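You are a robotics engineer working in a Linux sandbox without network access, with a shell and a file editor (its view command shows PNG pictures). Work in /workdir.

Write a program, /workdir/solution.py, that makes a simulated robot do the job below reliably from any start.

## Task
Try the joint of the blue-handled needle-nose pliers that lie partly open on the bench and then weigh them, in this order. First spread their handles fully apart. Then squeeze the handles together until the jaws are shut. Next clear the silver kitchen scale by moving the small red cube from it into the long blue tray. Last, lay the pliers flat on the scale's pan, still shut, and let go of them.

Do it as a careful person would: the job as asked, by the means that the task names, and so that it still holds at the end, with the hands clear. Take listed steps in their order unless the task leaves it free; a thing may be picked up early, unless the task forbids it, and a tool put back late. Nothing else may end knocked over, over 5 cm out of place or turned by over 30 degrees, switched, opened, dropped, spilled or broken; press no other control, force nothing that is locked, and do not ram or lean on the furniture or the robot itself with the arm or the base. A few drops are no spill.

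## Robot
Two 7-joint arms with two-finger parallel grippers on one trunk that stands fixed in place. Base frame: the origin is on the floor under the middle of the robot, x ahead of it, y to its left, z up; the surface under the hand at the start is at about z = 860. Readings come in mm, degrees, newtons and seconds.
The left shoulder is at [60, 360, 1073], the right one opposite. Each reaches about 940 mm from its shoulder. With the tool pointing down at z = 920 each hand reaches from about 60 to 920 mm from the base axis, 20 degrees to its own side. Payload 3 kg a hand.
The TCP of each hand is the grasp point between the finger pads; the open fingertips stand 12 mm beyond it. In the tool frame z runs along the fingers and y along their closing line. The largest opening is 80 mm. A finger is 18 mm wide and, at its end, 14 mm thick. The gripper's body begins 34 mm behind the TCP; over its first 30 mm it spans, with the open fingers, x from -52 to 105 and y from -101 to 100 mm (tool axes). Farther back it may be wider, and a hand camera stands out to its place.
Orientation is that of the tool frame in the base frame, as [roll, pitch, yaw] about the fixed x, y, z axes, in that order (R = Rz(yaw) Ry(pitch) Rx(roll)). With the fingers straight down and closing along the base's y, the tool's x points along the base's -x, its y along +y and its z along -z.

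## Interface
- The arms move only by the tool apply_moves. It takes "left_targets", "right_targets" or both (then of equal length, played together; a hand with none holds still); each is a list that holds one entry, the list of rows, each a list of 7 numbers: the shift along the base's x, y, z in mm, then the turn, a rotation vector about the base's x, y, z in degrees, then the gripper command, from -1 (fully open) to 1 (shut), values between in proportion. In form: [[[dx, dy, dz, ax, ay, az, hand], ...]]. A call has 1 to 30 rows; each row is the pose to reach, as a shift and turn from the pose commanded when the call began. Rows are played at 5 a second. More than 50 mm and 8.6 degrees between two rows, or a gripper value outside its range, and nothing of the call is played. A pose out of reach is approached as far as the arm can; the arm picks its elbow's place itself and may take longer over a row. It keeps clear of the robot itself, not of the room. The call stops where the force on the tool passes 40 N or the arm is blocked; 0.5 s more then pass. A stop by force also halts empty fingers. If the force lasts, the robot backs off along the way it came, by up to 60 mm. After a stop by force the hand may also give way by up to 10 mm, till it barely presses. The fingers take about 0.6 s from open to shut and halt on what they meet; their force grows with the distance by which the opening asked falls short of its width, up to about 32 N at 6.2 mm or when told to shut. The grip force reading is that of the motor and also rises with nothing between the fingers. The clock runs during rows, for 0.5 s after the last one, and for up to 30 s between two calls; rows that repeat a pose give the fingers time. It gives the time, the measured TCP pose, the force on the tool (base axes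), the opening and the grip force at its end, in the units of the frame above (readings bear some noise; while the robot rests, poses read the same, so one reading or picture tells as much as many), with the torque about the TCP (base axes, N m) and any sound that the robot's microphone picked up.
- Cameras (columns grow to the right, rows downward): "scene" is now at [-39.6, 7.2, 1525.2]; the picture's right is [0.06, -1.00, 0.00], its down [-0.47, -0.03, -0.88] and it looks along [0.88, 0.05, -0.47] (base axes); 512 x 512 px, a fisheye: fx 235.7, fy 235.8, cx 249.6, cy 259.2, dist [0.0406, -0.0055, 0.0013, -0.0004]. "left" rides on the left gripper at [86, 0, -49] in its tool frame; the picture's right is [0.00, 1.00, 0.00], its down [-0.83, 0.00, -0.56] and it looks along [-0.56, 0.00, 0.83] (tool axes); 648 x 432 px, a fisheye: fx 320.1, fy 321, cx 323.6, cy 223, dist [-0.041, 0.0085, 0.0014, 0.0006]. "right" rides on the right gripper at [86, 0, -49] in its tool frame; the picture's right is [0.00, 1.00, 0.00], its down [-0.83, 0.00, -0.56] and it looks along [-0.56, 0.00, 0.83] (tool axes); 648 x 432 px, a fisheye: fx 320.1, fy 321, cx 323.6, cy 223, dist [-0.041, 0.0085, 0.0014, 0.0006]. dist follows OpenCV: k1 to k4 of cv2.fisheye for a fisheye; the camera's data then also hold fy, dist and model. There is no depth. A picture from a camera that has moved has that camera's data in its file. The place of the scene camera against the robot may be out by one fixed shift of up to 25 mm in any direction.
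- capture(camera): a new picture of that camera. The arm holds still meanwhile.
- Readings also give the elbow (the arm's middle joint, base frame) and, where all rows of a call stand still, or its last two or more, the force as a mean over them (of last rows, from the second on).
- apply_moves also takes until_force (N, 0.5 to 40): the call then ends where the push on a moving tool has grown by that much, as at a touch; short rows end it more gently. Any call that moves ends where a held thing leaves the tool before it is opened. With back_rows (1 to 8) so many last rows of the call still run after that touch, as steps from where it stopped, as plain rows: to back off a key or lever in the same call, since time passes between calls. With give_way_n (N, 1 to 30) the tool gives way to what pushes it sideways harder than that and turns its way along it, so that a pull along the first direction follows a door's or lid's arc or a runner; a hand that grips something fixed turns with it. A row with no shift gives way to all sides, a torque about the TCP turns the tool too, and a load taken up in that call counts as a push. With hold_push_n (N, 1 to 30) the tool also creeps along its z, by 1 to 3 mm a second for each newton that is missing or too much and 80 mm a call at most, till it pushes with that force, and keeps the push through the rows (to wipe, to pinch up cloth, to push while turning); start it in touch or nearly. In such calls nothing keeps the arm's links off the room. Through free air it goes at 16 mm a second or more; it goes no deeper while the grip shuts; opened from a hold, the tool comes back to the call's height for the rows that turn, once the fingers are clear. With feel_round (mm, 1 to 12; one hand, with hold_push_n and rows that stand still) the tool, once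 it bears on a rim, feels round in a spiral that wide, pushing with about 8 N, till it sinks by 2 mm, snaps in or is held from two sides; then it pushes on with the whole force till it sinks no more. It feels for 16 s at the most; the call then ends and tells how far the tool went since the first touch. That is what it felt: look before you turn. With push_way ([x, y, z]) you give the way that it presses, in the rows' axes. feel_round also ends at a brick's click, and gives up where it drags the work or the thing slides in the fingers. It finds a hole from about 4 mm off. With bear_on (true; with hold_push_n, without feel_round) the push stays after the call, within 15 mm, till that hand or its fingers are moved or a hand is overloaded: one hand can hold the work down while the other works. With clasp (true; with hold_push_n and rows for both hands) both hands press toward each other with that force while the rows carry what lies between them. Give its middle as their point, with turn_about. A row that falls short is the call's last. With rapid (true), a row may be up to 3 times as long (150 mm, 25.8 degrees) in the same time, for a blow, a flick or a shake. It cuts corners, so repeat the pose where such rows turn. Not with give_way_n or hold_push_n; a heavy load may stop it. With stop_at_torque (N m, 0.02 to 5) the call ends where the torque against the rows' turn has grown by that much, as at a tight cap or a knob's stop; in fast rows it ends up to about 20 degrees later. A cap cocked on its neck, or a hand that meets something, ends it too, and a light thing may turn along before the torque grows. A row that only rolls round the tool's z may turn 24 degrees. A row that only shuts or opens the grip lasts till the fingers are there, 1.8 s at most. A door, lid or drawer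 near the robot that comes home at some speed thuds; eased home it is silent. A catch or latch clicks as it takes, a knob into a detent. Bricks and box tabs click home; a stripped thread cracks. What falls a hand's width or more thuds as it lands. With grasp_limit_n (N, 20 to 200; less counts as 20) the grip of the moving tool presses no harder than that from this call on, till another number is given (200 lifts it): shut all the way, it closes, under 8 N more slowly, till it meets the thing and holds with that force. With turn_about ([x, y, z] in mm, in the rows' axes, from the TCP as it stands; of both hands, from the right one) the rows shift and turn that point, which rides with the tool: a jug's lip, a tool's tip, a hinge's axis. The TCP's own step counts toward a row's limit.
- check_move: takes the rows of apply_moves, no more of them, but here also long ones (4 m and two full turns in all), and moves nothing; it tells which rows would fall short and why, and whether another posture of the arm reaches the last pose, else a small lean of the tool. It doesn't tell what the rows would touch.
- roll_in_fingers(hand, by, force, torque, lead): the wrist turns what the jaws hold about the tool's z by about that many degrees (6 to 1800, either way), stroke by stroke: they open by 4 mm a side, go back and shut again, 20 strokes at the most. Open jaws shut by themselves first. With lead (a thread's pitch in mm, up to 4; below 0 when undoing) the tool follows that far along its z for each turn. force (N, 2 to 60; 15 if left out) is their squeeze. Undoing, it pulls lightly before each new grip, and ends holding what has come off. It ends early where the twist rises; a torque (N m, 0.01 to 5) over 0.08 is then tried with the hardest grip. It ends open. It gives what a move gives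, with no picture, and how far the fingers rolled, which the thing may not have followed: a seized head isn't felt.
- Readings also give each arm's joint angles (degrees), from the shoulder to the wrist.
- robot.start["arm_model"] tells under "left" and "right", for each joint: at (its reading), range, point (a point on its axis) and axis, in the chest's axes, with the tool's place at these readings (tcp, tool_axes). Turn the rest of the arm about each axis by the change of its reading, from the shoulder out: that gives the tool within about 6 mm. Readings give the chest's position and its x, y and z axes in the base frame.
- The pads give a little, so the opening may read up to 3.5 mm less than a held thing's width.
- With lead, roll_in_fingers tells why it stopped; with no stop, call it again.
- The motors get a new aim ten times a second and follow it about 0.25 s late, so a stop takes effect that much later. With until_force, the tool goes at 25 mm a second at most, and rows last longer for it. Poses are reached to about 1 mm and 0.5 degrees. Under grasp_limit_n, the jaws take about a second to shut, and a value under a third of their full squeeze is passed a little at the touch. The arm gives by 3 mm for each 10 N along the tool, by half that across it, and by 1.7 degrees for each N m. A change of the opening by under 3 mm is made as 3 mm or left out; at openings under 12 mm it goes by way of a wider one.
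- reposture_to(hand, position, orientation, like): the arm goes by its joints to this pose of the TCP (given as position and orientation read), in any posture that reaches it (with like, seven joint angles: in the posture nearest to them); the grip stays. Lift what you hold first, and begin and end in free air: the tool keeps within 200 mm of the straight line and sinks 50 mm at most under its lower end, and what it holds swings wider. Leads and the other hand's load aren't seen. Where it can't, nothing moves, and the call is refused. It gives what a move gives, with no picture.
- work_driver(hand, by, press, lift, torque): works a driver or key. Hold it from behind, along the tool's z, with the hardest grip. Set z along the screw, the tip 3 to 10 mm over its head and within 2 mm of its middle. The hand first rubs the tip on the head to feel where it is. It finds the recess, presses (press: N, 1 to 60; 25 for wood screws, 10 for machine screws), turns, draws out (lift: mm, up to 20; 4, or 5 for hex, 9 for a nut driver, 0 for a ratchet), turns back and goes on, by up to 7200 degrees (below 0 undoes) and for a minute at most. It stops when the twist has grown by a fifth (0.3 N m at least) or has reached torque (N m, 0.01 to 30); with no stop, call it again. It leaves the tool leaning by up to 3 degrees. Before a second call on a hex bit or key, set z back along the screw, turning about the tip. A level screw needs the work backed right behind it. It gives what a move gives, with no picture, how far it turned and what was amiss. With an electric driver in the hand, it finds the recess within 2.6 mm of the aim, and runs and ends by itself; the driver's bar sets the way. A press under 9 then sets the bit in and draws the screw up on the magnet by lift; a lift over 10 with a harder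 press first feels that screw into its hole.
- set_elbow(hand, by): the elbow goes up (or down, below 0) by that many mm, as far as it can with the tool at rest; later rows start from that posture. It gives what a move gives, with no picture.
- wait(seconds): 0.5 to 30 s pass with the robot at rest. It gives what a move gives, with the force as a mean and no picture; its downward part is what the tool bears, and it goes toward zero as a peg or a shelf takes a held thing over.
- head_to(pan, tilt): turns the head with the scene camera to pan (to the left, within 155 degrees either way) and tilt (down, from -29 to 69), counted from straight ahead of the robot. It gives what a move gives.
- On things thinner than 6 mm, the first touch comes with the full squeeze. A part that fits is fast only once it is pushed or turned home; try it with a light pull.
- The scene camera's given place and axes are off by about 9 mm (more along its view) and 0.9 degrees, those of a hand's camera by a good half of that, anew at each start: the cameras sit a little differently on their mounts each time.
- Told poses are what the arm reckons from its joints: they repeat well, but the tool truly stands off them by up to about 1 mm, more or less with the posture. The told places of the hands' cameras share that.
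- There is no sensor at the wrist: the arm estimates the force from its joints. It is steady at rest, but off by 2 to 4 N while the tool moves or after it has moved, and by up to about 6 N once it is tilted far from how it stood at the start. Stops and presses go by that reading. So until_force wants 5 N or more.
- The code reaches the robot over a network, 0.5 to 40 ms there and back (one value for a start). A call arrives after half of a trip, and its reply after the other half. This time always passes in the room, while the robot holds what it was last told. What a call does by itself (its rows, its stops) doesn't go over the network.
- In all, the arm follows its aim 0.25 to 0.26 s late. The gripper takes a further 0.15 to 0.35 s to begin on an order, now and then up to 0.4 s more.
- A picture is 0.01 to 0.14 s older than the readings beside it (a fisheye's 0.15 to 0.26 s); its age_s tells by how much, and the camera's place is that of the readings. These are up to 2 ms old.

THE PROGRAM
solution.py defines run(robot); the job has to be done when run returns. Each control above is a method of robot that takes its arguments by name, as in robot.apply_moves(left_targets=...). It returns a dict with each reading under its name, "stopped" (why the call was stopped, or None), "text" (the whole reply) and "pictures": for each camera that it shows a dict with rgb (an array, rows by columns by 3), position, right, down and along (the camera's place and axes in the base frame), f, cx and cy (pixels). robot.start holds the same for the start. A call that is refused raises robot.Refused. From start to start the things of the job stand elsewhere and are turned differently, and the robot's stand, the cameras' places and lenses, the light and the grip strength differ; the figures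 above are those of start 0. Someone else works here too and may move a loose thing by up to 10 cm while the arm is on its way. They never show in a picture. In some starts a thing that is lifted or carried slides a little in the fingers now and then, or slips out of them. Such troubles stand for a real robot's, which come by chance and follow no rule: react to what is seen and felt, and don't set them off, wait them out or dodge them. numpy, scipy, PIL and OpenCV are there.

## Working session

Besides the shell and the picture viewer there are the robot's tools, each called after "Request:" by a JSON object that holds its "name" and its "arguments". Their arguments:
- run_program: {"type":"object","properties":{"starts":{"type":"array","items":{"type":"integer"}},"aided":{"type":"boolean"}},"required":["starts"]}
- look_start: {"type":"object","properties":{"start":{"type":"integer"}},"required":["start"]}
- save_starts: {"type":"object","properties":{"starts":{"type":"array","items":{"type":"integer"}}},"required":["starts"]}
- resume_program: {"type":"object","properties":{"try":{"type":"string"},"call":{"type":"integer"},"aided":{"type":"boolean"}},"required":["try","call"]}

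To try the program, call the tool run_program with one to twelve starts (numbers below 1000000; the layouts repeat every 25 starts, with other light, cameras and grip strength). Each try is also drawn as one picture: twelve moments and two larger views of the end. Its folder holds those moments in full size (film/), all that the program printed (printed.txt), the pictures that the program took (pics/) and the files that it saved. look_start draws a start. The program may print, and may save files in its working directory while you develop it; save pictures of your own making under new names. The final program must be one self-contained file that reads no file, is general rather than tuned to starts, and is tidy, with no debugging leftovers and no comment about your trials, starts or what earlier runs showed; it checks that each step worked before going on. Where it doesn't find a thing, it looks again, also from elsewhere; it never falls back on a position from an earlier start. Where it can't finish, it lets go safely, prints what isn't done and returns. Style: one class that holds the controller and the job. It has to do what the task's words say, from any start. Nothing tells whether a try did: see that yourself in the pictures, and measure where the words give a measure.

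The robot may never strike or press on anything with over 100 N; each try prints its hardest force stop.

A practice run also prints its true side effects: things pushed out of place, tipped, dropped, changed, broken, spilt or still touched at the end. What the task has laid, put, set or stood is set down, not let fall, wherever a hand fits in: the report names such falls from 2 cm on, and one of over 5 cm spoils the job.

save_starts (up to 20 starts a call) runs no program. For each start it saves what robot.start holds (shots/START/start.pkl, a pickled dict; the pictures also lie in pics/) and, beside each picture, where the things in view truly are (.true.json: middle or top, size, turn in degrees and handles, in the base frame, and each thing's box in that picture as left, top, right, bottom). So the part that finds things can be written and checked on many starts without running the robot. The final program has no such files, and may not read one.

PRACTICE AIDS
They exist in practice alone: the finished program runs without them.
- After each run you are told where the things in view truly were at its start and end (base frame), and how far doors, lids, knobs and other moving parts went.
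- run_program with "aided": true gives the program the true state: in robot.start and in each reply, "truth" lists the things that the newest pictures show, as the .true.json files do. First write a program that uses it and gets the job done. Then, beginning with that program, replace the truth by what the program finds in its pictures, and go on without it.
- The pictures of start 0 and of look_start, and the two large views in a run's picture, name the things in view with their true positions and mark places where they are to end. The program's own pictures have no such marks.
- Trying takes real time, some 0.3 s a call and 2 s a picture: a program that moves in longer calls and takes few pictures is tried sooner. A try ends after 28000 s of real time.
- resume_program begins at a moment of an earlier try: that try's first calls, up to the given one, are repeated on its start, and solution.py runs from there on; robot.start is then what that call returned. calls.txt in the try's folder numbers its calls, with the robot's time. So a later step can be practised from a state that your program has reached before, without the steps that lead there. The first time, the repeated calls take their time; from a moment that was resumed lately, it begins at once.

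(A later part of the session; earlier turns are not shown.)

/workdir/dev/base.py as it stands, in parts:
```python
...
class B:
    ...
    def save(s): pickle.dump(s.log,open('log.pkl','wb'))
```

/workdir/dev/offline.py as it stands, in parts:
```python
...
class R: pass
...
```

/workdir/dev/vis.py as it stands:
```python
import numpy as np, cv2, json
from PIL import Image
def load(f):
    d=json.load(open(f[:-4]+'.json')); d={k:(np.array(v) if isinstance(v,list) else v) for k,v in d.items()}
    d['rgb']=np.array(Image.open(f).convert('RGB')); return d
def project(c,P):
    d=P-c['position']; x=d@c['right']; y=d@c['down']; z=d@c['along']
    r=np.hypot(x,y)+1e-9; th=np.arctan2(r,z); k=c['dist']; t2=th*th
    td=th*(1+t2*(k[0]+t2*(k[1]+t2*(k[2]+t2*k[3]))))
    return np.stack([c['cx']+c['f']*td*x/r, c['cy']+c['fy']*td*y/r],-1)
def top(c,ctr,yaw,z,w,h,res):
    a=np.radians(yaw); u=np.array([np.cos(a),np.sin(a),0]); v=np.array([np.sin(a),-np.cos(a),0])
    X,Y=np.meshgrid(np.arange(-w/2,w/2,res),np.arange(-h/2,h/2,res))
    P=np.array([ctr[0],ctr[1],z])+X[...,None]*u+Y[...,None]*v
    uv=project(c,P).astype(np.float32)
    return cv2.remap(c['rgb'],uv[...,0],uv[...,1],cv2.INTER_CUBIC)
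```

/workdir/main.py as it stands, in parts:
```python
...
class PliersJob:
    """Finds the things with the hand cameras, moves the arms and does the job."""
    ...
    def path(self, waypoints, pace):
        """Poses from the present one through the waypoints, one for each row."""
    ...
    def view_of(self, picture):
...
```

```bash
cd /workdir; sed -n 800,1030p main.py; cat dev/base.py; cat dev/colors.py
```

```text
        pose[:2] = (point - eye + sight * (VIEW_HEIGHT + eye[2]) / sight[2])[:2]
        return within_reach(self.hand, pose)

    def look_at(self, kind, like=None):
        """Update the things from close by, with the hand turned like a given pose or as it is."""
        like = self.pose() if like is None else like
        for _ in range(2):
            pose = self.viewpoint(kind, like[3], like[4])
            if not wrist_allows(self.hand, pose):
                pose = self.viewpoint(kind, bearing(self.hand, pose), 0.0)
            self.travel(pose, opening=MAX_OPENING)
            view = self.capture()
            found = {other: self.locate(view, other) for other in KINDS}
            if found[kind] and False not in found.values():
                return view
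            self.survey()
            like = np.r_[like[:3], bearing(self.hand, self.things[kind]), 0.0, 0.0]
        return None

    def still_there(self, kind):
        """Whether a thing is where it was, as far as the camera of the laden hand can tell."""
        before = self.things[kind]
        found = self.locate(self.capture(), kind)
        return found is not False and np.linalg.norm(self.things[kind][:2] - before[:2]) < 10.0

    def calibrate(self):
        """Find how the hand camera sits on its mount, from the pliers seen from two sides."""
        for _ in range(3):
            if self.hand in self.calibrated:
                return
            views, poses = [], []
            for turn in (-55.0, 55.0):
                yaw = bearing(self.hand, self.things["pliers"]) + SIDE[self.hand] * turn
                view = self.look_at("pliers", np.array([0.0, 0.0, 0.0, yaw, 0.0, 0.0]))
                if view is not None:
                    views.append(view)
                    poses.append(self.things["pliers"])
            if len(views) == 2 and self.fit_mount(views, poses):
                self.calibrated.add(self.hand)
                for view, kind in product([self.overview, views[-1]], KINDS):
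                    self.locate(view, kind)

    def capture(self):
        self.readings.update(self.robot.capture(camera=self.hand))
        return self.view_of(self.readings["pictures"][self.hand])

    def view_of(self, picture):
        rays = self.rays[self.hand]
        axes = np.column_stack([picture["right"], picture["down"], picture["along"]])
        usable = ((rays[..., 2] > np.cos(np.radians(LENS_ANGLE))) & (rays @ axes[2] < -0.35)
                  & ~hidden_by_hand(rays @ (axes.T @ rotation(self.pose())), self.opening()))
        evidence = colour_evidence(picture["rgb"], usable)
        edges = {kind: rays[colour_edges(evidence[kind])] for kind in KINDS}
        return SimpleNamespace(hand=self.hand, picture=picture, axes=axes, evidence=evidence, edges=edges)

    def camera(self, view, mount=None):
        """The true place and axes of the camera of a view."""
        mount = self.mount[view.hand] if mount is None else mount
        return (np.asarray(view.picture["position"]) + view.axes @ mount[:3],
                view.axes @ Rotation.from_rotvec(mount[3:], degrees=True).as_matrix())

    def sample(self, view, image, points):
        """The values of an image at points of the room; zero outside the picture."""
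        eye, axes = self.camera(view)
        columns, rows = (np.rint(value).astype(int) for value in lens_pixels(view.picture, (points - eye) @ axes))
        inside = (rows >= 0) & (rows < image.shape[0]) & (columns >= 0) & (columns < image.shape[1])
        return np.where(inside, image[np.where(inside, rows, 0), np.where(inside, columns, 0)], 0)

    def locate(self, view, kind, search=False):
        """Update a thing from a view. True: found; False: not where it was; None: out of sight."""
        known = self.things.get(kind)
        if known is not None:
            if self.agreement(view, kind, known)[0] < (0.6 if search or kind in ("pliers", "cube") else 0.2):
                if not search:
                    return None
            elif self.accept(view, kind, [known]):
                return True
        return search and self.accept(view, kind, self.guesses(view, kind))

    def accept(self, view, kind, guesses):
        """Fit each guess and keep the best fit, if it is a good one."""
        fits = [self.fit(view, kind, guess) for guess in guesses]
        rated = [(*self.agreement(view, kind, pose), pose) for pose in fits]
        least_seen = 0.5 if kind in ("pliers", "cube") else 0.15
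        good = [(match, pose) for seen, match, pose in rated if seen > least_seen and match > 0.75]
        if not good:
            return False
        pose = max(good, key=lambda entry: entry[0])[1]
        if kind == "scale":
            pose[3] += 0.0 if self.display_is_ahead(view, pose) else 180.0
        self.things[kind] = pose
        return True

    def display_is_ahead(self, view, scale):
        """Whether the scale's yaw points to its end with the greenish display."""
        if "scale" in self.things:
            return abs(wrap(scale[3] - self.things["scale"][3])) < 90.0
        greenness = np.log(cv2.blur(view.picture["rgb"], (3, 3)) + 5.0) @ [-0.5, 1.0, -0.5]
        zone = lattice(DISPLAY_OFFSET + np.linspace(-9.0, 9.0, 7), np.linspace(-28.0, 28.0, 20))
        ahead, behind = (np.percentile(self.sample(view, greenness, at_height(
            placed(way * zone, scale), scale[2] + SIZE["scale"][2])), 75) for way in (1.0, -1.0))
        return ahead >= behind

    def guesses(self, view, kind):
        """Rough poses of a thing from its colour alone."""
        if kind == "cube":
            return self.cube_guesses(view)
        z = self.bench + coloured_height(kind)
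        seen = self.sample(view, view.evidence[kind], at_height(MAP, z)).astype(np.float32)
        if kind == "pliers":
            shapes = [np.array([0.0, 0.0, 0.0, yaw, joint]) for yaw in range(0, 360, 6) for joint in (2, 14, 27)]
        else:
            shapes = [np.array([0.0, 0.0, 0.0, yaw]) for yaw in range(0, 180, 6)]
        best_score, best = 0.0, []
        for shape in shapes:
            cells = np.rint(coloured_part(kind, shape) / MAP_CELL).astype(int)
            half = np.abs(cells).max() + 6
            inside = np.zeros((2 * half + 1, 2 * half + 1), np.float32)
            inside[cells[:, 0] + half, cells[:, 1] + half] = 1.0
            inside = cv2.dilate(inside, np.ones((3, 3)))
            rim = cv2.dilate(inside, np.ones((7, 7))) - inside
            template = inside / inside.sum() - 0.7 * rim / rim.sum()
            scores = cv2.filter2D(seen, -1, template, borderType=cv2.BORDER_CONSTANT)
            cell = np.unravel_index(scores.argmax(), scores.shape)
            if scores[cell] > best_score:
                best_score, best = scores[cell], [np.r_[MAP[cell], self.bench, shape[3:]]]
        return best

    def cube_guesses(self, view):
        """One guess for each red patch and third of a quarter turn."""
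        eye, axes = self.camera(view)
        _, _, stats, centres = cv2.connectedComponentsWithStats((view.evidence["cube"] > 0).astype(np.uint8))
        guesses = []
        for column, row in np.rint(centres[1:][stats[1:, cv2.CC_STAT_AREA] > 60]).astype(int):
            ray = axes @ self.rays[view.hand][row, column]
            for level in self.bench + np.array([SIZE["scale"][2], TRAY_FLOOR, 0.0]):
                point = (eye + ray * (level + 20.0 - eye[2]) / ray[2])[:2]
                if abs(self.level_under(point) - level) < 1.0:
                    break
            near = ("cube" not in self.things or self.level_under(point) > self.bench
                    or np.all(point < self.things["cube"][:2] + [150.0, 250.0]))
            if near:
                guesses += [np.r_[point, level, yaw] for yaw in (0.0, 30.0, 60.0)]
        return guesses

    def edge_errors(self, view, kind, pose, edges, mount=None):
        """How far edges lie off a thing's silhouette, in units of their likely error."""
        eye, axes = self.camera(view, mount)
        rays = edges @ axes.T
        height = eye[2] - pose[2]
        error = 0.004 * height / np.maximum(-rays[:, 2], 0.3) ** (1 if kind == "pliers" else 2)
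        return silhouette_distance(kind, pose, eye, rays) / error

    def near_edges(self, view, kind, pose, reach):
        eye, axes = self.camera(view)
        edges = view.edges[kind]
        edges = edges[np.abs(silhouette_distance(kind, pose, eye, edges @ axes.T)) < reach]
        return edges[::len(edges) // 400 + 1]

    def fit(self, view, kind, guess):
        """The pose near a guess at which a thing's silhouette best fits the edges of its colour."""
        free = [0, 1, 2, 3, 4] if kind == "pliers" else [0, 1, 3]
        pose = np.array(guess, float)

        def residuals(values, edges):
            pose[free] = values
            return np.r_[self.edge_errors(view, kind, pose, edges), (values - guess[free]) / 6.0]

        for reach, softness in ((22.0, 4.0), (6.0, 1.0)):
            edges = self.near_edges(view, kind, pose, reach)
            if len(edges) < 20:
                break
            pose[free] = least_squares(residuals, pose[free], args=(edges,), loss="soft_l1",
                                       f_scale=softness, max_nfev=25).x
        return pose

    def agreement(self, view, kind, pose):
        """The share of a thing that a view could show, and how well its colour fills just that."""
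        evidence = view.evidence[kind]
        top = at_height(coloured_part(kind, pose), pose[2] + coloured_height(kind))
        seen = np.mean(self.sample(view, evidence, top) != 0)
        eye, axes = self.camera(view)
        middle = top.mean(0)
        radius = np.linalg.norm(top - middle, axis=1).max() + 45.0
        distance = np.linalg.norm(middle - eye)
        cone = self.rays[view.hand] @ (axes.T @ (middle - eye) / distance)
        rows, columns = np.nonzero((evidence != 0) & (cone > np.sqrt(max(1.0 - (radius / distance) ** 2, 0.0))))
        rows, columns = rows[::len(rows) // 9000 + 1], columns[::len(rows) // 9000 + 1]
        outside = silhouette_distance(kind, pose, eye, self.rays[view.hand][rows, columns] @ axes.T)
        own = evidence[rows, columns] > 0
        within, around = own[outside < -1.0], own[(outside > 2.5) & (outside < 12.0)]
        if len(within) < 10:
            return 0.0, 0.0
        return seen, within.mean() - (around.mean() if len(around) > 10 else 0.0)

    def fit_mount(self, views, poses):
        """Fit the camera's shift and turn on its mount; false if the views do not agree."""
        if self.overview.hand == self.hand:
            from_above = self.fit(self.overview, "pliers", poses[0])
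            if self.agreement(self.overview, "pliers", from_above)[1] > 0.75:
                views, poses = views + [self.overview], poses + [from_above]
        edges = [self.near_edges(view, "pliers", pose, 3.0) for view, pose in zip(views, poses)]
        level = self.level_under(placed([VIEW_STATION, 0.0], poses[0]))

        def errors(values):
            return [self.edge_errors(view, "pliers", values[6:], rays, values[:6])
                    for view, rays in zip(views, edges)]

        def residuals(values):
            weighted = [error * np.sqrt(40.0 / len(error)) for error in errors(values)]
            return np.r_[np.concatenate(weighted), values[:3] / 3.5, values[3:6] / 0.4, (values[8] - level) / 1.0]

        values = least_squares(residuals, np.r_[np.zeros(6), poses[0]], max_nfev=40).x
        if np.linalg.norm(values[:3]) > 14.0 or max(np.median(np.abs(error)) for error in errors(values)) > 1.0:
            return False
        self.mount[self.hand] = values[:6]
        return True

    def free_bench(self):
        """For each cell of the map, the distance to the nearest unknown thing or the bench's edge."""
        wood = self.sample(self.overview, self.overview.evidence["wood"], at_height(MAP, self.bench)) > 0
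        for kind in KINDS:
            wood |= plane_distance(MAP, self.box(kind)) < (10.0 if kind == "pliers" else 30.0)
        wood = cv2.morphologyEx(wood.astype(np.uint8), cv2.MORPH_CLOSE, np.ones((4, 4)))
        return cv2.distanceTransform(wood, cv2.DIST_L2, 5) * MAP_CELL


def run(robot):
    PliersJob(robot).run()
import numpy as np, cv2, pickle
from scipy.spatial.transform import Rotation as Rot
def tool_R(yaw, tilt=0.0):
    """yaw: direction (deg) in which camera looks (tool -x); tilt: fingers lean that way"""
    return Rot.from_euler('z',yaw,degrees=True)*Rot.from_euler('y',-tilt,degrees=True)*Rot.from_matrix(np.diag([-1.,1,-1]))
class B:
    def __init__(s, robot):
        s.r=robot; s.st=robot.start; s.grip={h:s.g(s.st[h+'_opening']) for h in('left','right')}; s.log=[]
        s.truth=robot.start.get('truth')
    def g(s,mm): return float(np.clip(1-mm/40,-1,1))
    def pose(s,h): return np.array(s.st[h+'_position']), Rot.from_euler('xyz',s.st[h+'_orientation'],degrees=True)
    def note(s,rep,tag=''):
        s.st={**s.st,**rep}
        if rep.get('truth'): s.truth=rep['truth']
        s.log.append((tag,{k:v for k,v in rep.items()}))
    def rows(s,h,p,R,op=None,step=30,turn=7,hold=0):
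        p0,R0=s.pose(h)
        d=np.zeros(3) if p is None else np.array(p,float)-p0
        rv=np.zeros(3) if R is None else np.degrees((R*R0.inv()).as_rotvec())
        if op is not None: s.grip[h]=s.g(op)
        n=int(max(1,np.ceil(np.linalg.norm(d)/step),np.ceil(np.linalg.norm(rv)/turn)))
        rows=[[*(d*k/n),*(rv*k/n),s.grip[h]] for k in range(1,n+1)]
        rows+= [rows[-1]]*hold
        return [[float(x) for x in r] for r in rows]
    def move(s,h,p=None,R=None,op=None,step=30,turn=7,hold=0,tag='',**kw):
        rows=s.rows(h,p,R,op,step,turn,hold)
        rep=s.r.apply_moves(**{h+'_targets':[rows]},**kw); s.note(rep,tag)
        print(tag,'t',rep['time'],rep[h+'_position'],'F',rep[h+'_contact_force'],'op',rep[h+'_opening'],'gf',rep[h+'_grip_force'],'stop',rep['stopped'],'|',s.pl(),rep.get('sound',''))
        return rep
    def cap(s,c,tag=''):
        rep=s.r.capture(camera=c); s.note(rep,tag)
        t=s.thing('pliers handle'); 
        if t: print('   cap',tag,'joint',t['now'],'pivot',t['pivot'],'yaw',(s.thing('needle-nose pliers') or {}).get('yaw'))
        return rep['pictures'][c]
    def thing(s,n):
        tr=s.truth
        if tr is None: return None
        if isinstance(tr,dict): tr=tr.get('things',tr)
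        for t in tr:
            if t['name']==n and 'top' not in t: return t
    def pl(s):
        t=s.thing('pliers handle'); p=s.thing('needle-nose pliers')
        return (t['now'],t['pivot'],p['yaw'],p.get('tilt')) if t and p else None
    def frame(s):
        j,piv,yaw,_=s.pl(); ax=yaw-j/2
        return np.array(piv,float),ax,np.array([np.cos(np.radians(ax)),np.sin(np.radians(ax)),0])
    def save(s): pickle.dump(s.log,open('log.pkl','wb'))
import sys,glob,json; sys.path.insert(0,'dev')
from vis import *
out=[]
for s in range(20):
    c=load(f'shots/{s}/pics/000_left.png'); r=load(f'shots/{s}/pics/000_right.png')
    row=[]
    for v in (c,r):
        im=cv2.GaussianBlur(v['rgb'].astype(np.float32),(0,0),0.8)+6
        a=np.log(im[...,0]/im[...,1]); b=np.log(im[...,2]/im[...,1])
        wood=(a>0.03)&(b<-0.1)&(im[...,1]>60)
        a0,b0=np.median(a[wood]),np.median(b[wood])
        row.append((round(float(a0),2),round(float(b0),2),int(np.median(im[...,1][wood]))))
        ok=im.max(-1)>30
        out.append(np.stack([(a-a0)[ok],(b-b0)[ok]],1))
    print(s,row)
def plot(P):
    H,_,_=np.histogram2d(P[:,1],P[:,0],bins=300,range=[[-1,2],[-1.5,1.5]])
    im=cv2.applyColorMap((np.log1p(H)/np.log1p(H.max())*255).astype(np.uint8),cv2.COLORMAP_JET)[...,::-1]
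    im=cv2.resize(im,(750,750),interpolation=cv2.INTER_NEAREST).copy()
    for k in range(7): cv2.line(im,(k*125,0),(k*125,750),(255,255,255),1); cv2.line(im,(0,k*125),(750,k*125),(255,255,255),1); cv2.putText(im,str(-1.5+k*.5),(k*125+2,12),0,.4,(255,255,255)); cv2.putText(im,str(-1+k*.5),(2,k*125+25),0,.4,(255,255,255))
    return im
o2=[]
for f in sorted(glob.glob('runs/00[23]_start0/pics/*left.png')):
    v=load(f); im=cv2.GaussianBlur(v['rgb'].astype(np.float32),(0,0),0.8)+6
    a=np.log(im[...,0]/im[...,1]); b=np.log(im[...,2]/im[...,1]); wood=(a>0.03)&(b<-0.1)&(im[...,1]>60); ok=im.max(-1)>20
    o2.append(np.stack([(a-np.median(a[wood]))[ok],(b-np.median(b[wood]))[ok]],1))
Image.fromarray(np.hstack([plot(np.vstack(out)),plot(np.vstack(o2))])).save('/tmp/a.png')
```

```bash
cd /workdir; python3 dev/offline.py; python3 - <<'E'
from PIL import Image, ImageDraw
w,h=486,324
im=Image.new('RGB',(w*4,h*5))
for s in range(20):
    a=Image.open(f'shots/{s}/pics/000_left.png').resize((w,h),Image.LANCZOS); ImageDraw.Draw(a).text((3,3),str(s),fill=(255,255,0)); im.paste(a,((s%4)*w,(s//4)*h))
im.save('/tmp/a.png')
E
```

```text
0 scale [-10.2   2.9   0.    0.1] 0.94/0.95 | tray [1.5 0.6 0.  0.1] 1.00/0.90 | pliers [ 15.5 -13.4 -25.8   0.3   2.5] 1.00/0.94 | cube NO 1.00/0.67 1.1s
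1 scale NO 0.92/0.66 | tray NO 1.00/0.36 | pliers NO 1.00/-0.26 | cube [ 24.5 -19.6 -18.   -5.3] 1.00/1.00 1.1s
2 scale [ 3.3 -1.2  0.   0.5] 0.92/1.00 | tray [ 12.3 -12.1   0.   -0.1] 0.98/0.95 | pliers NO 0.95/0.59 | cube [  6.1  -1.3   0.  -22.9] 1.00/0.89 1.1s
3 scale [-12.2  -1.5   0.    0.2] 0.96/0.84 | tray [  3.2 -15.1   0.   -0.2] 1.00/0.93 | pliers [ 16.7 -19.7 -22.1   0.3   3.2] 1.00/0.97 | cube NO 1.00/0.61 1.1s
4 scale [ 5.3 -5.4  0.  -0.2] 0.93/0.95 | tray NO 0.93/0.56 | pliers [  8.2 -16.6  -2.3   0.7   2.1] 1.00/1.00 | cube [ 6.1 -7.8  0.  -2.6] 1.00/0.98 1.1s
5 scale [-5.3 -0.4  0.   0.9] 0.81/0.98 | tray [ 9.1 -6.1  0.   1.4] 1.00/0.89 | pliers [ 19.1 -18.5 -25.1  -0.3   4. ] 1.00/0.89 | cube NO 0.56/0.78 1.1s
6 scale [ 2.7  0.3  0.  -0.3] 0.91/1.00 | tray [ 7.5  1.2  0.  -4.7] 0.98/0.90 | pliers NO 1.00/0.67 | cube [ 5.7 -0.3  0.  13. ] 1.00/0.95 1.1s
7 scale [ 5.4 -0.6  0.  -0.6] 0.94/0.79 | tray [  1.1 -17.3   0.   -0. ] 0.98/1.00 | pliers [-21.9  32.3  51.6   0.4  -4.7] 1.00/0.94 | cube [ 5.4 -1.3  0.   7.9] 1.00/0.84 1.2s
8 scale [8.8 5.1 0.  0.3] 0.91/0.87 | tray [14.9 -6.7  0.   0.9] 0.81/0.97 | pliers [-5.  14.2 20.7  0.1 -1.7] 1.00/1.00 | cube [ 14.8   2.5   0.  -17.5] 1.00/0.91 1.1s
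9 scale NO 0.95/0.49 | tray [ -4.2 -19.9   0.   -1. ] 1.00/0.93 | pliers [-33.1  31.9  59.   -0.1  -4.5] 1.00/0.88 | cube NO 1.00/0.59 1.3s
10 scale [-5.5 -1.9  0.  -0.6] 0.90/0.98 | tray [ -7.3 -17.6   0.   -0.8] 1.00/0.96 | pliers [ -4.9 -10.   -1.4  -0.5   1.6] 1.00/0.97 | cube [-1.1 -0.8  0.  -6.6] 1.00/0.96 1.2s
11 scale [-0.2 -3.7  0.   0. ] 0.91/1.00 | tray [  4.2 -16.7   0.   -0.3] 1.00/0.94 | pliers [ 14.  -21.8 -15.4  -0.7   2.1] 1.00/0.99 | cube [  1.1  -5.6   0.  -12.2] 1.00/0.91 1.2s
12 scale [10.6  0.6  0.   0.6] 0.91/0.94 | tray NO 0.97/0.49 | pliers [ 20.8 -10.5  -5.2   0.1   1.6] 1.00/1.00 | cube [18.3 -2.9  0.  17.2] 1.00/0.93 1.1s
13 scale [-11.4  -4.2   0.   -0.2] 0.95/0.96 | tray [-9.5 11.5  0.   3.8] 1.00/0.85 | pliers NO 1.00/0.51 | cube [-6.9 -3.3  0.  -3.9] 1.00/0.89 1.1s
14 scale [-10.3  -1.6   0.    1.6] 0.96/0.88 | tray [ 4.6 -9.   0.  -1.3] 0.77/0.94 | pliers [ 3.1 -8.5 -5.7  0.5  0.2] 1.00/1.00 | cube [  3.8  -6.8   0.  -30.5] 1.00/0.77 1.1s
15 scale [ 1.4 -6.1  0.  -0.2] 0.94/0.95 | tray [ 4.3 -2.5  0.  -0.7] 0.98/0.89 | pliers [ 11.6  -9.8 -17.7  -0.7   0.9] 1.00/1.00 | cube [ 0.7 -6.6  0.  -2. ] 1.00/0.89 1.1s
16 scale [-8.4 -0.4  0.  -0.7] 0.88/0.99 | tray [-4.1  6.7  0.  -5.2] 1.00/0.87 | pliers [-2.4 -5.1 -9.3 -1.2  0.9] 1.00/1.00 | cube [-10.3   3.3   0.   -1.3] 1.00/0.93 1.1s
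17 scale [-7.9 -7.   0.  -0.2] 0.89/1.00 | tray [ -1.4 -10.7   0.   -2.8] 0.96/0.88 | pliers [-9.4 -3.7  5.8  0.4 -0.3] 1.00/1.00 | cube [-5.6 -7.8  0.   2.6] 1.00/0.93 1.2s
18 scale [-15.   7.   0.  -0.] 0.95/0.94 | tray [ 0.2 31.4  0.   1. ] 1.00/0.79 | pliers [  7.8 -22.4 -35.9  -1.5   5. ] 1.00/0.78 | cube NO 1.00/0.53 1.3s
19 scale [-6.7 -1.   0.   0.2] 0.95/0.90 | tray [ 6.7  0.8  0.  -0.4] 0.68/0.98 | pliers NO 1.00/0.60 | cube NO 1.00/0.54 1.2s
```

View /tmp/a.png

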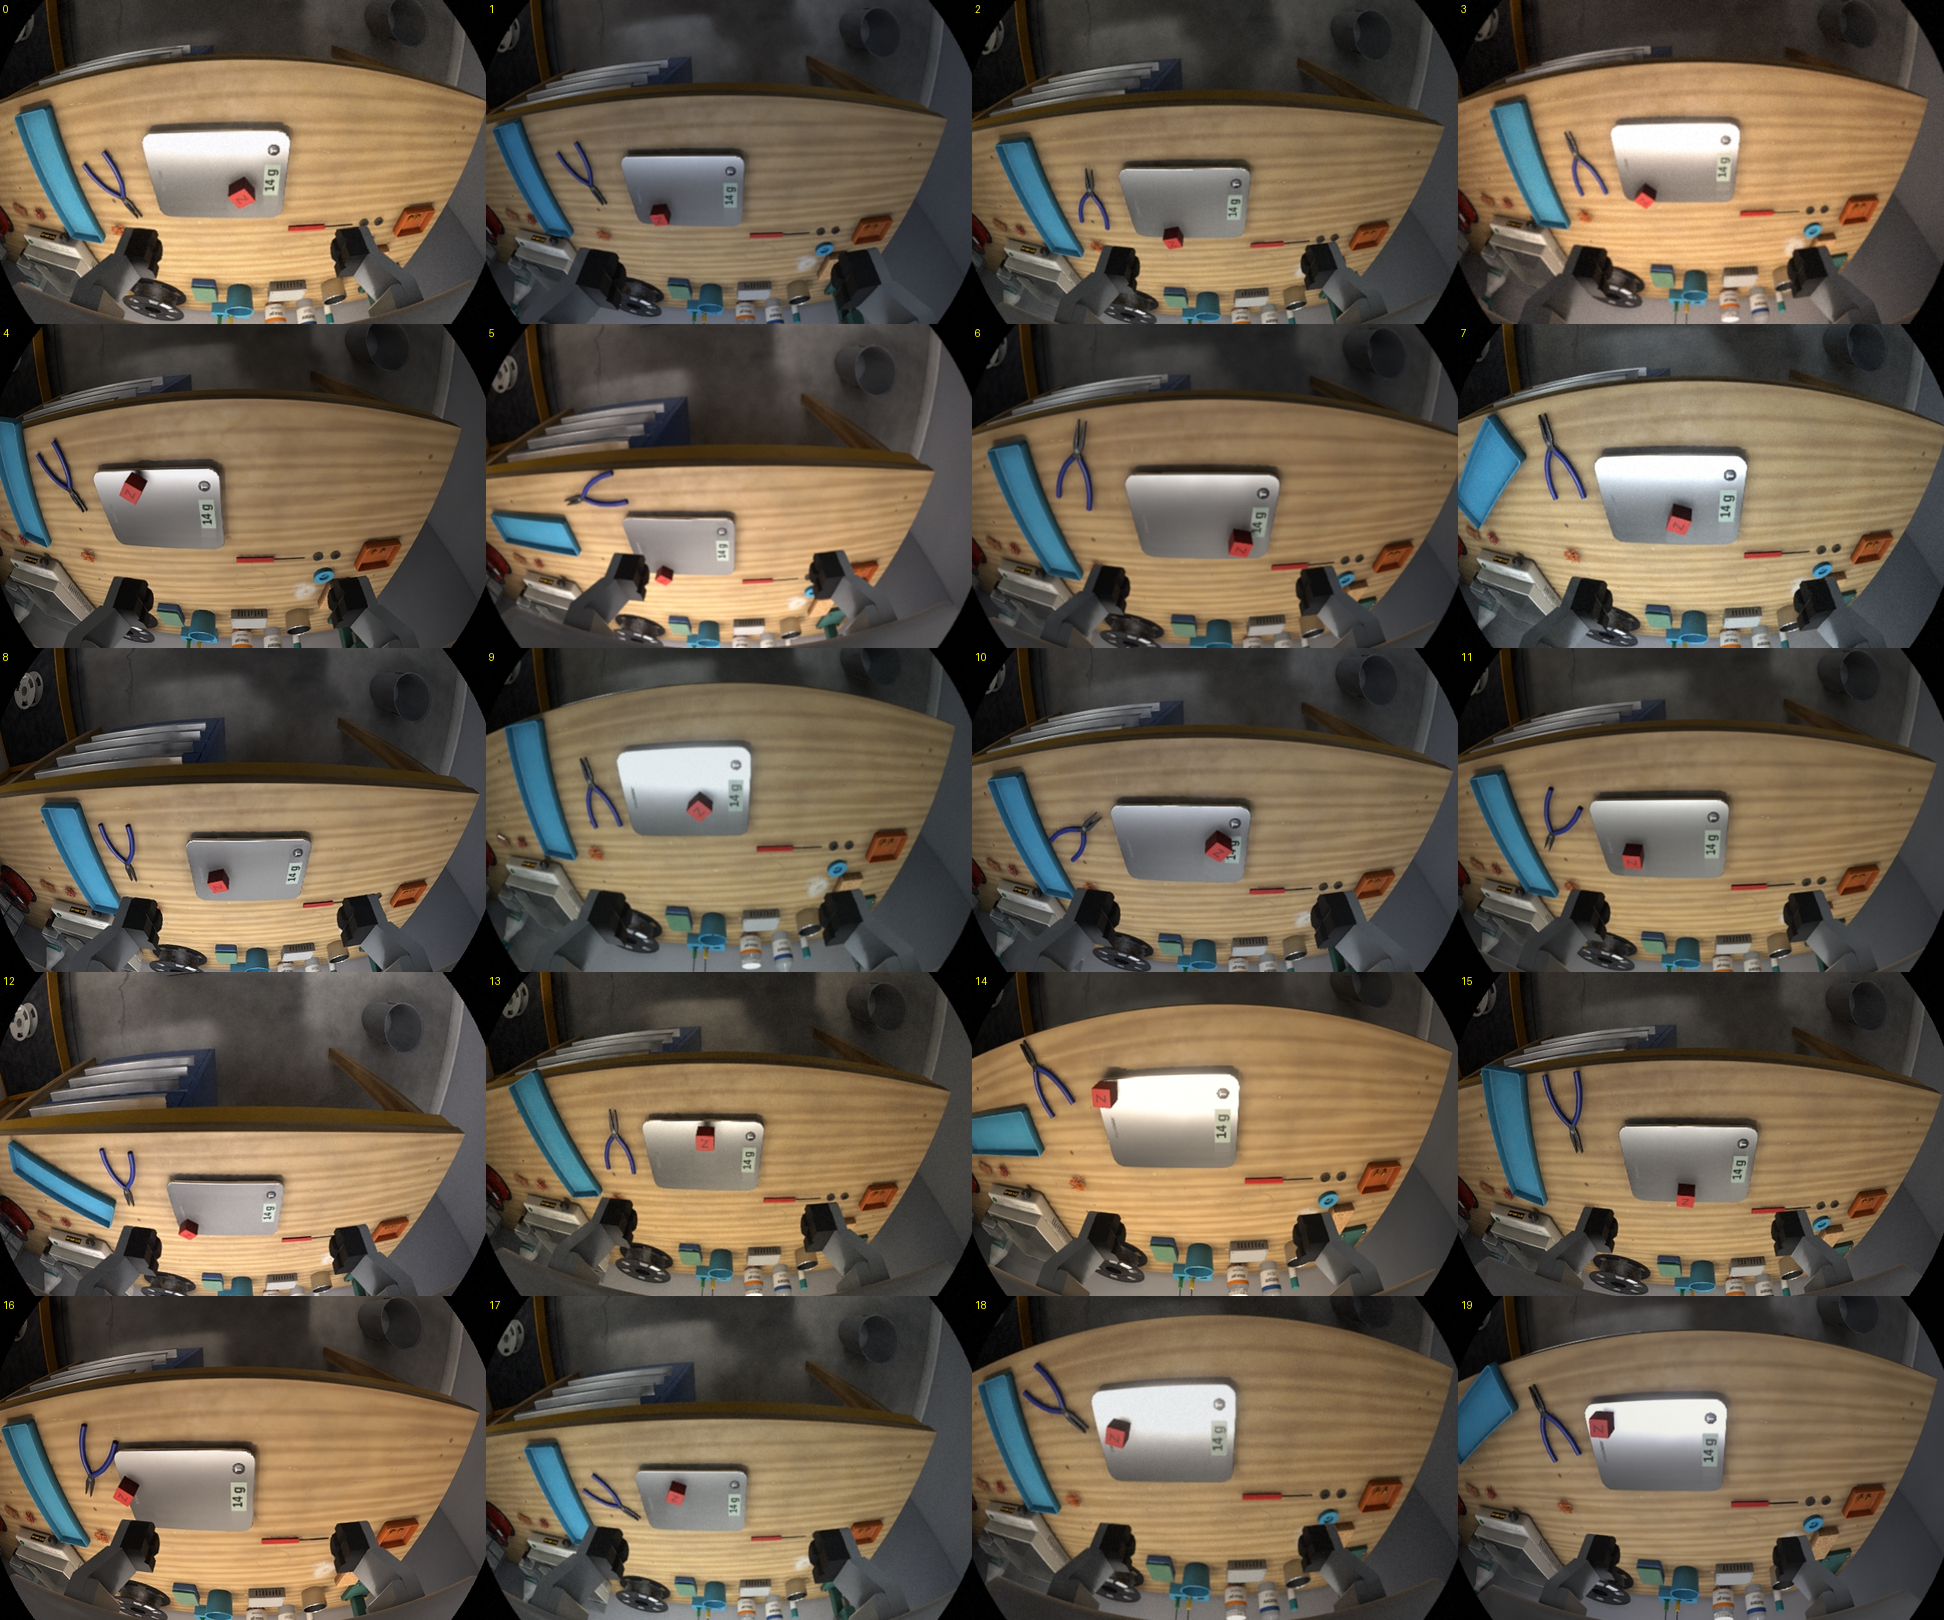

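```bash
cd /workdir; cat > dev/masks.py <<'E'
import sys; sys.path.insert(0,'dev'); sys.path.insert(0,'.')
from offline import *
from PIL import Image, ImageDraw
def paint(v):
    im=(v.picture['rgb']*0.35).astype(np.uint8)
    for k,c in [('scale',(200,200,200)),('tray',(0,220,220)),('pliers',(60,60,255)),('cube',(255,0,0))]:
        im[v.evidence[k]>0]=c
    im[v.evidence['wood']==0]=(0,60,0)
    return im
if __name__=='__main__':
  ss=list(map(int,sys.argv[1:])); out=[]
  for s in ss:
    r=R(); r.start=pickle.load(open(f'shots/{s}/start.pkl','rb'))
    j=PliersJob(r); j.hand='left'
    v=j.view_of(r.start['pictures']['left']); a=Image.fromarray(paint(v)); ImageDraw.Draw(a).text((3,3),str(s),fill=(255,255,0)); out.append(np.array(a))
  while len(out)%3: out.append(out[0]*0)
  Image.fromarray(np.vstack([np.hstack(out[i:i+3]) for i in range(0,len(out),3)])).save('/tmp/a.png')
E
python3 dev/masks.py 0 1 2 4 6 9 12 13 19
```

```text
(no output)
```

View /tmp/a.png

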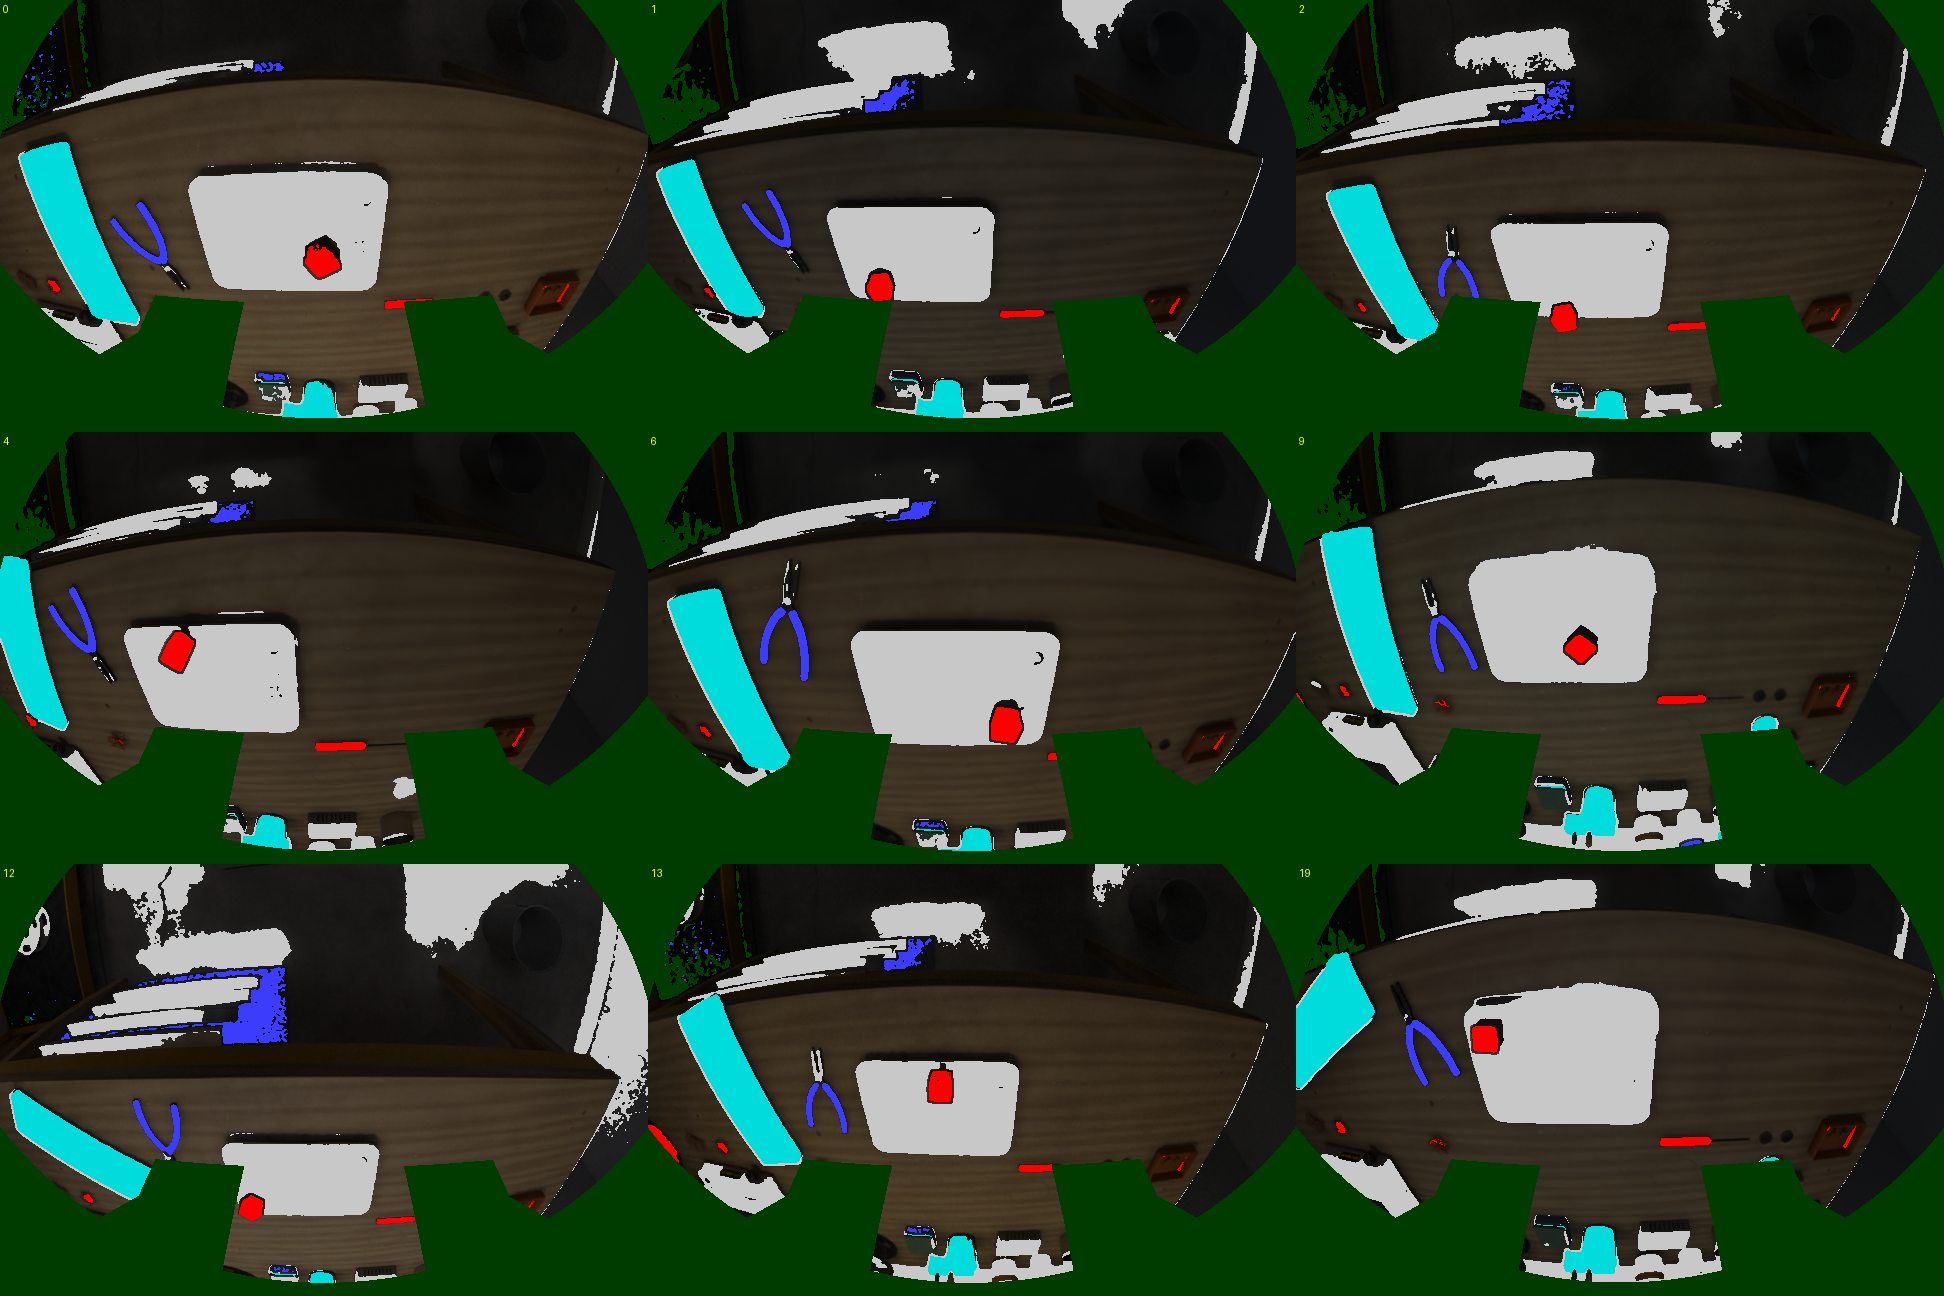

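```bash
cd /workdir; python3 - <<'E'
import json
from PIL import Image, ImageDraw
im=Image.new('RGB',(200*10,400))
for s in range(20):
    a=Image.open(f'shots/{s}/pics/000_left.png')
    t=[t for t in json.load(open(f'shots/{s}/pics/000_left.true.json'))['things'] if t['name']=='test cube'][0]
    l,u,r,b=t['box']; cx,cy=(l+r)//2,(u+b)//2
    c=a.crop((cx-33,cy-33,cx+33,cy+33)).resize((200,200),Image.NEAREST); ImageDraw.Draw(c).text((3,3),str(s),fill=(255,255,0)); im.paste(c,((s%10)*200,(s//10)*200))
    if s in(0,9,18,19,3): print(s,[a.getpixel((cx,y)) for y in range(u-4,cy+3,2)])
im.save('/tmp/a.png')
E
```

```text
0 [(134, 125, 119), (121, 111, 106), (95, 84, 80), (44, 27, 25), (44, 26, 22), (47, 29, 26), (43, 21, 20), (47, 24, 20), (53, 26, 25), (58, 25, 23), (120, 41, 37), (222, 99, 87), (238, 100, 87), (241, 99, 90)]
3 [(127, 112, 102), (110, 95, 93), (77, 63, 60), (45, 29, 27), (34, 20, 19), (37, 21, 20), (38, 20, 16), (42, 23, 19), (47, 15, 14), (104, 36, 32), (190, 75, 67), (244, 98, 89)]
9 [(196, 205, 209), (164, 171, 177), (76, 78, 82), (47, 45, 48), (47, 43, 44), (44, 40, 42), (45, 40, 42), (54, 38, 40), (96, 52, 53), (157, 84, 85), (173, 90, 92), (173, 88, 89), (172, 89, 89), (167, 88, 88)]
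18 [(231, 233, 234), (233, 233, 229), (222, 220, 215), (141, 139, 133), (61, 55, 50), (63, 56, 52), (65, 51, 49), (60, 47, 46), (61, 48, 46), (63, 38, 34), (126, 63, 57), (183, 91, 84), (183, 87, 81), (177, 83, 78)]
19 [(239, 239, 234), (235, 236, 233), (225, 223, 223), (80, 71, 73), (54, 37, 40), (56, 35, 38), (60, 37, 38), (63, 33, 34), (94, 40, 42), (159, 78, 81), (162, 78, 81), (159, 77, 79), (145, 69, 71), (133, 64, 66)]
```

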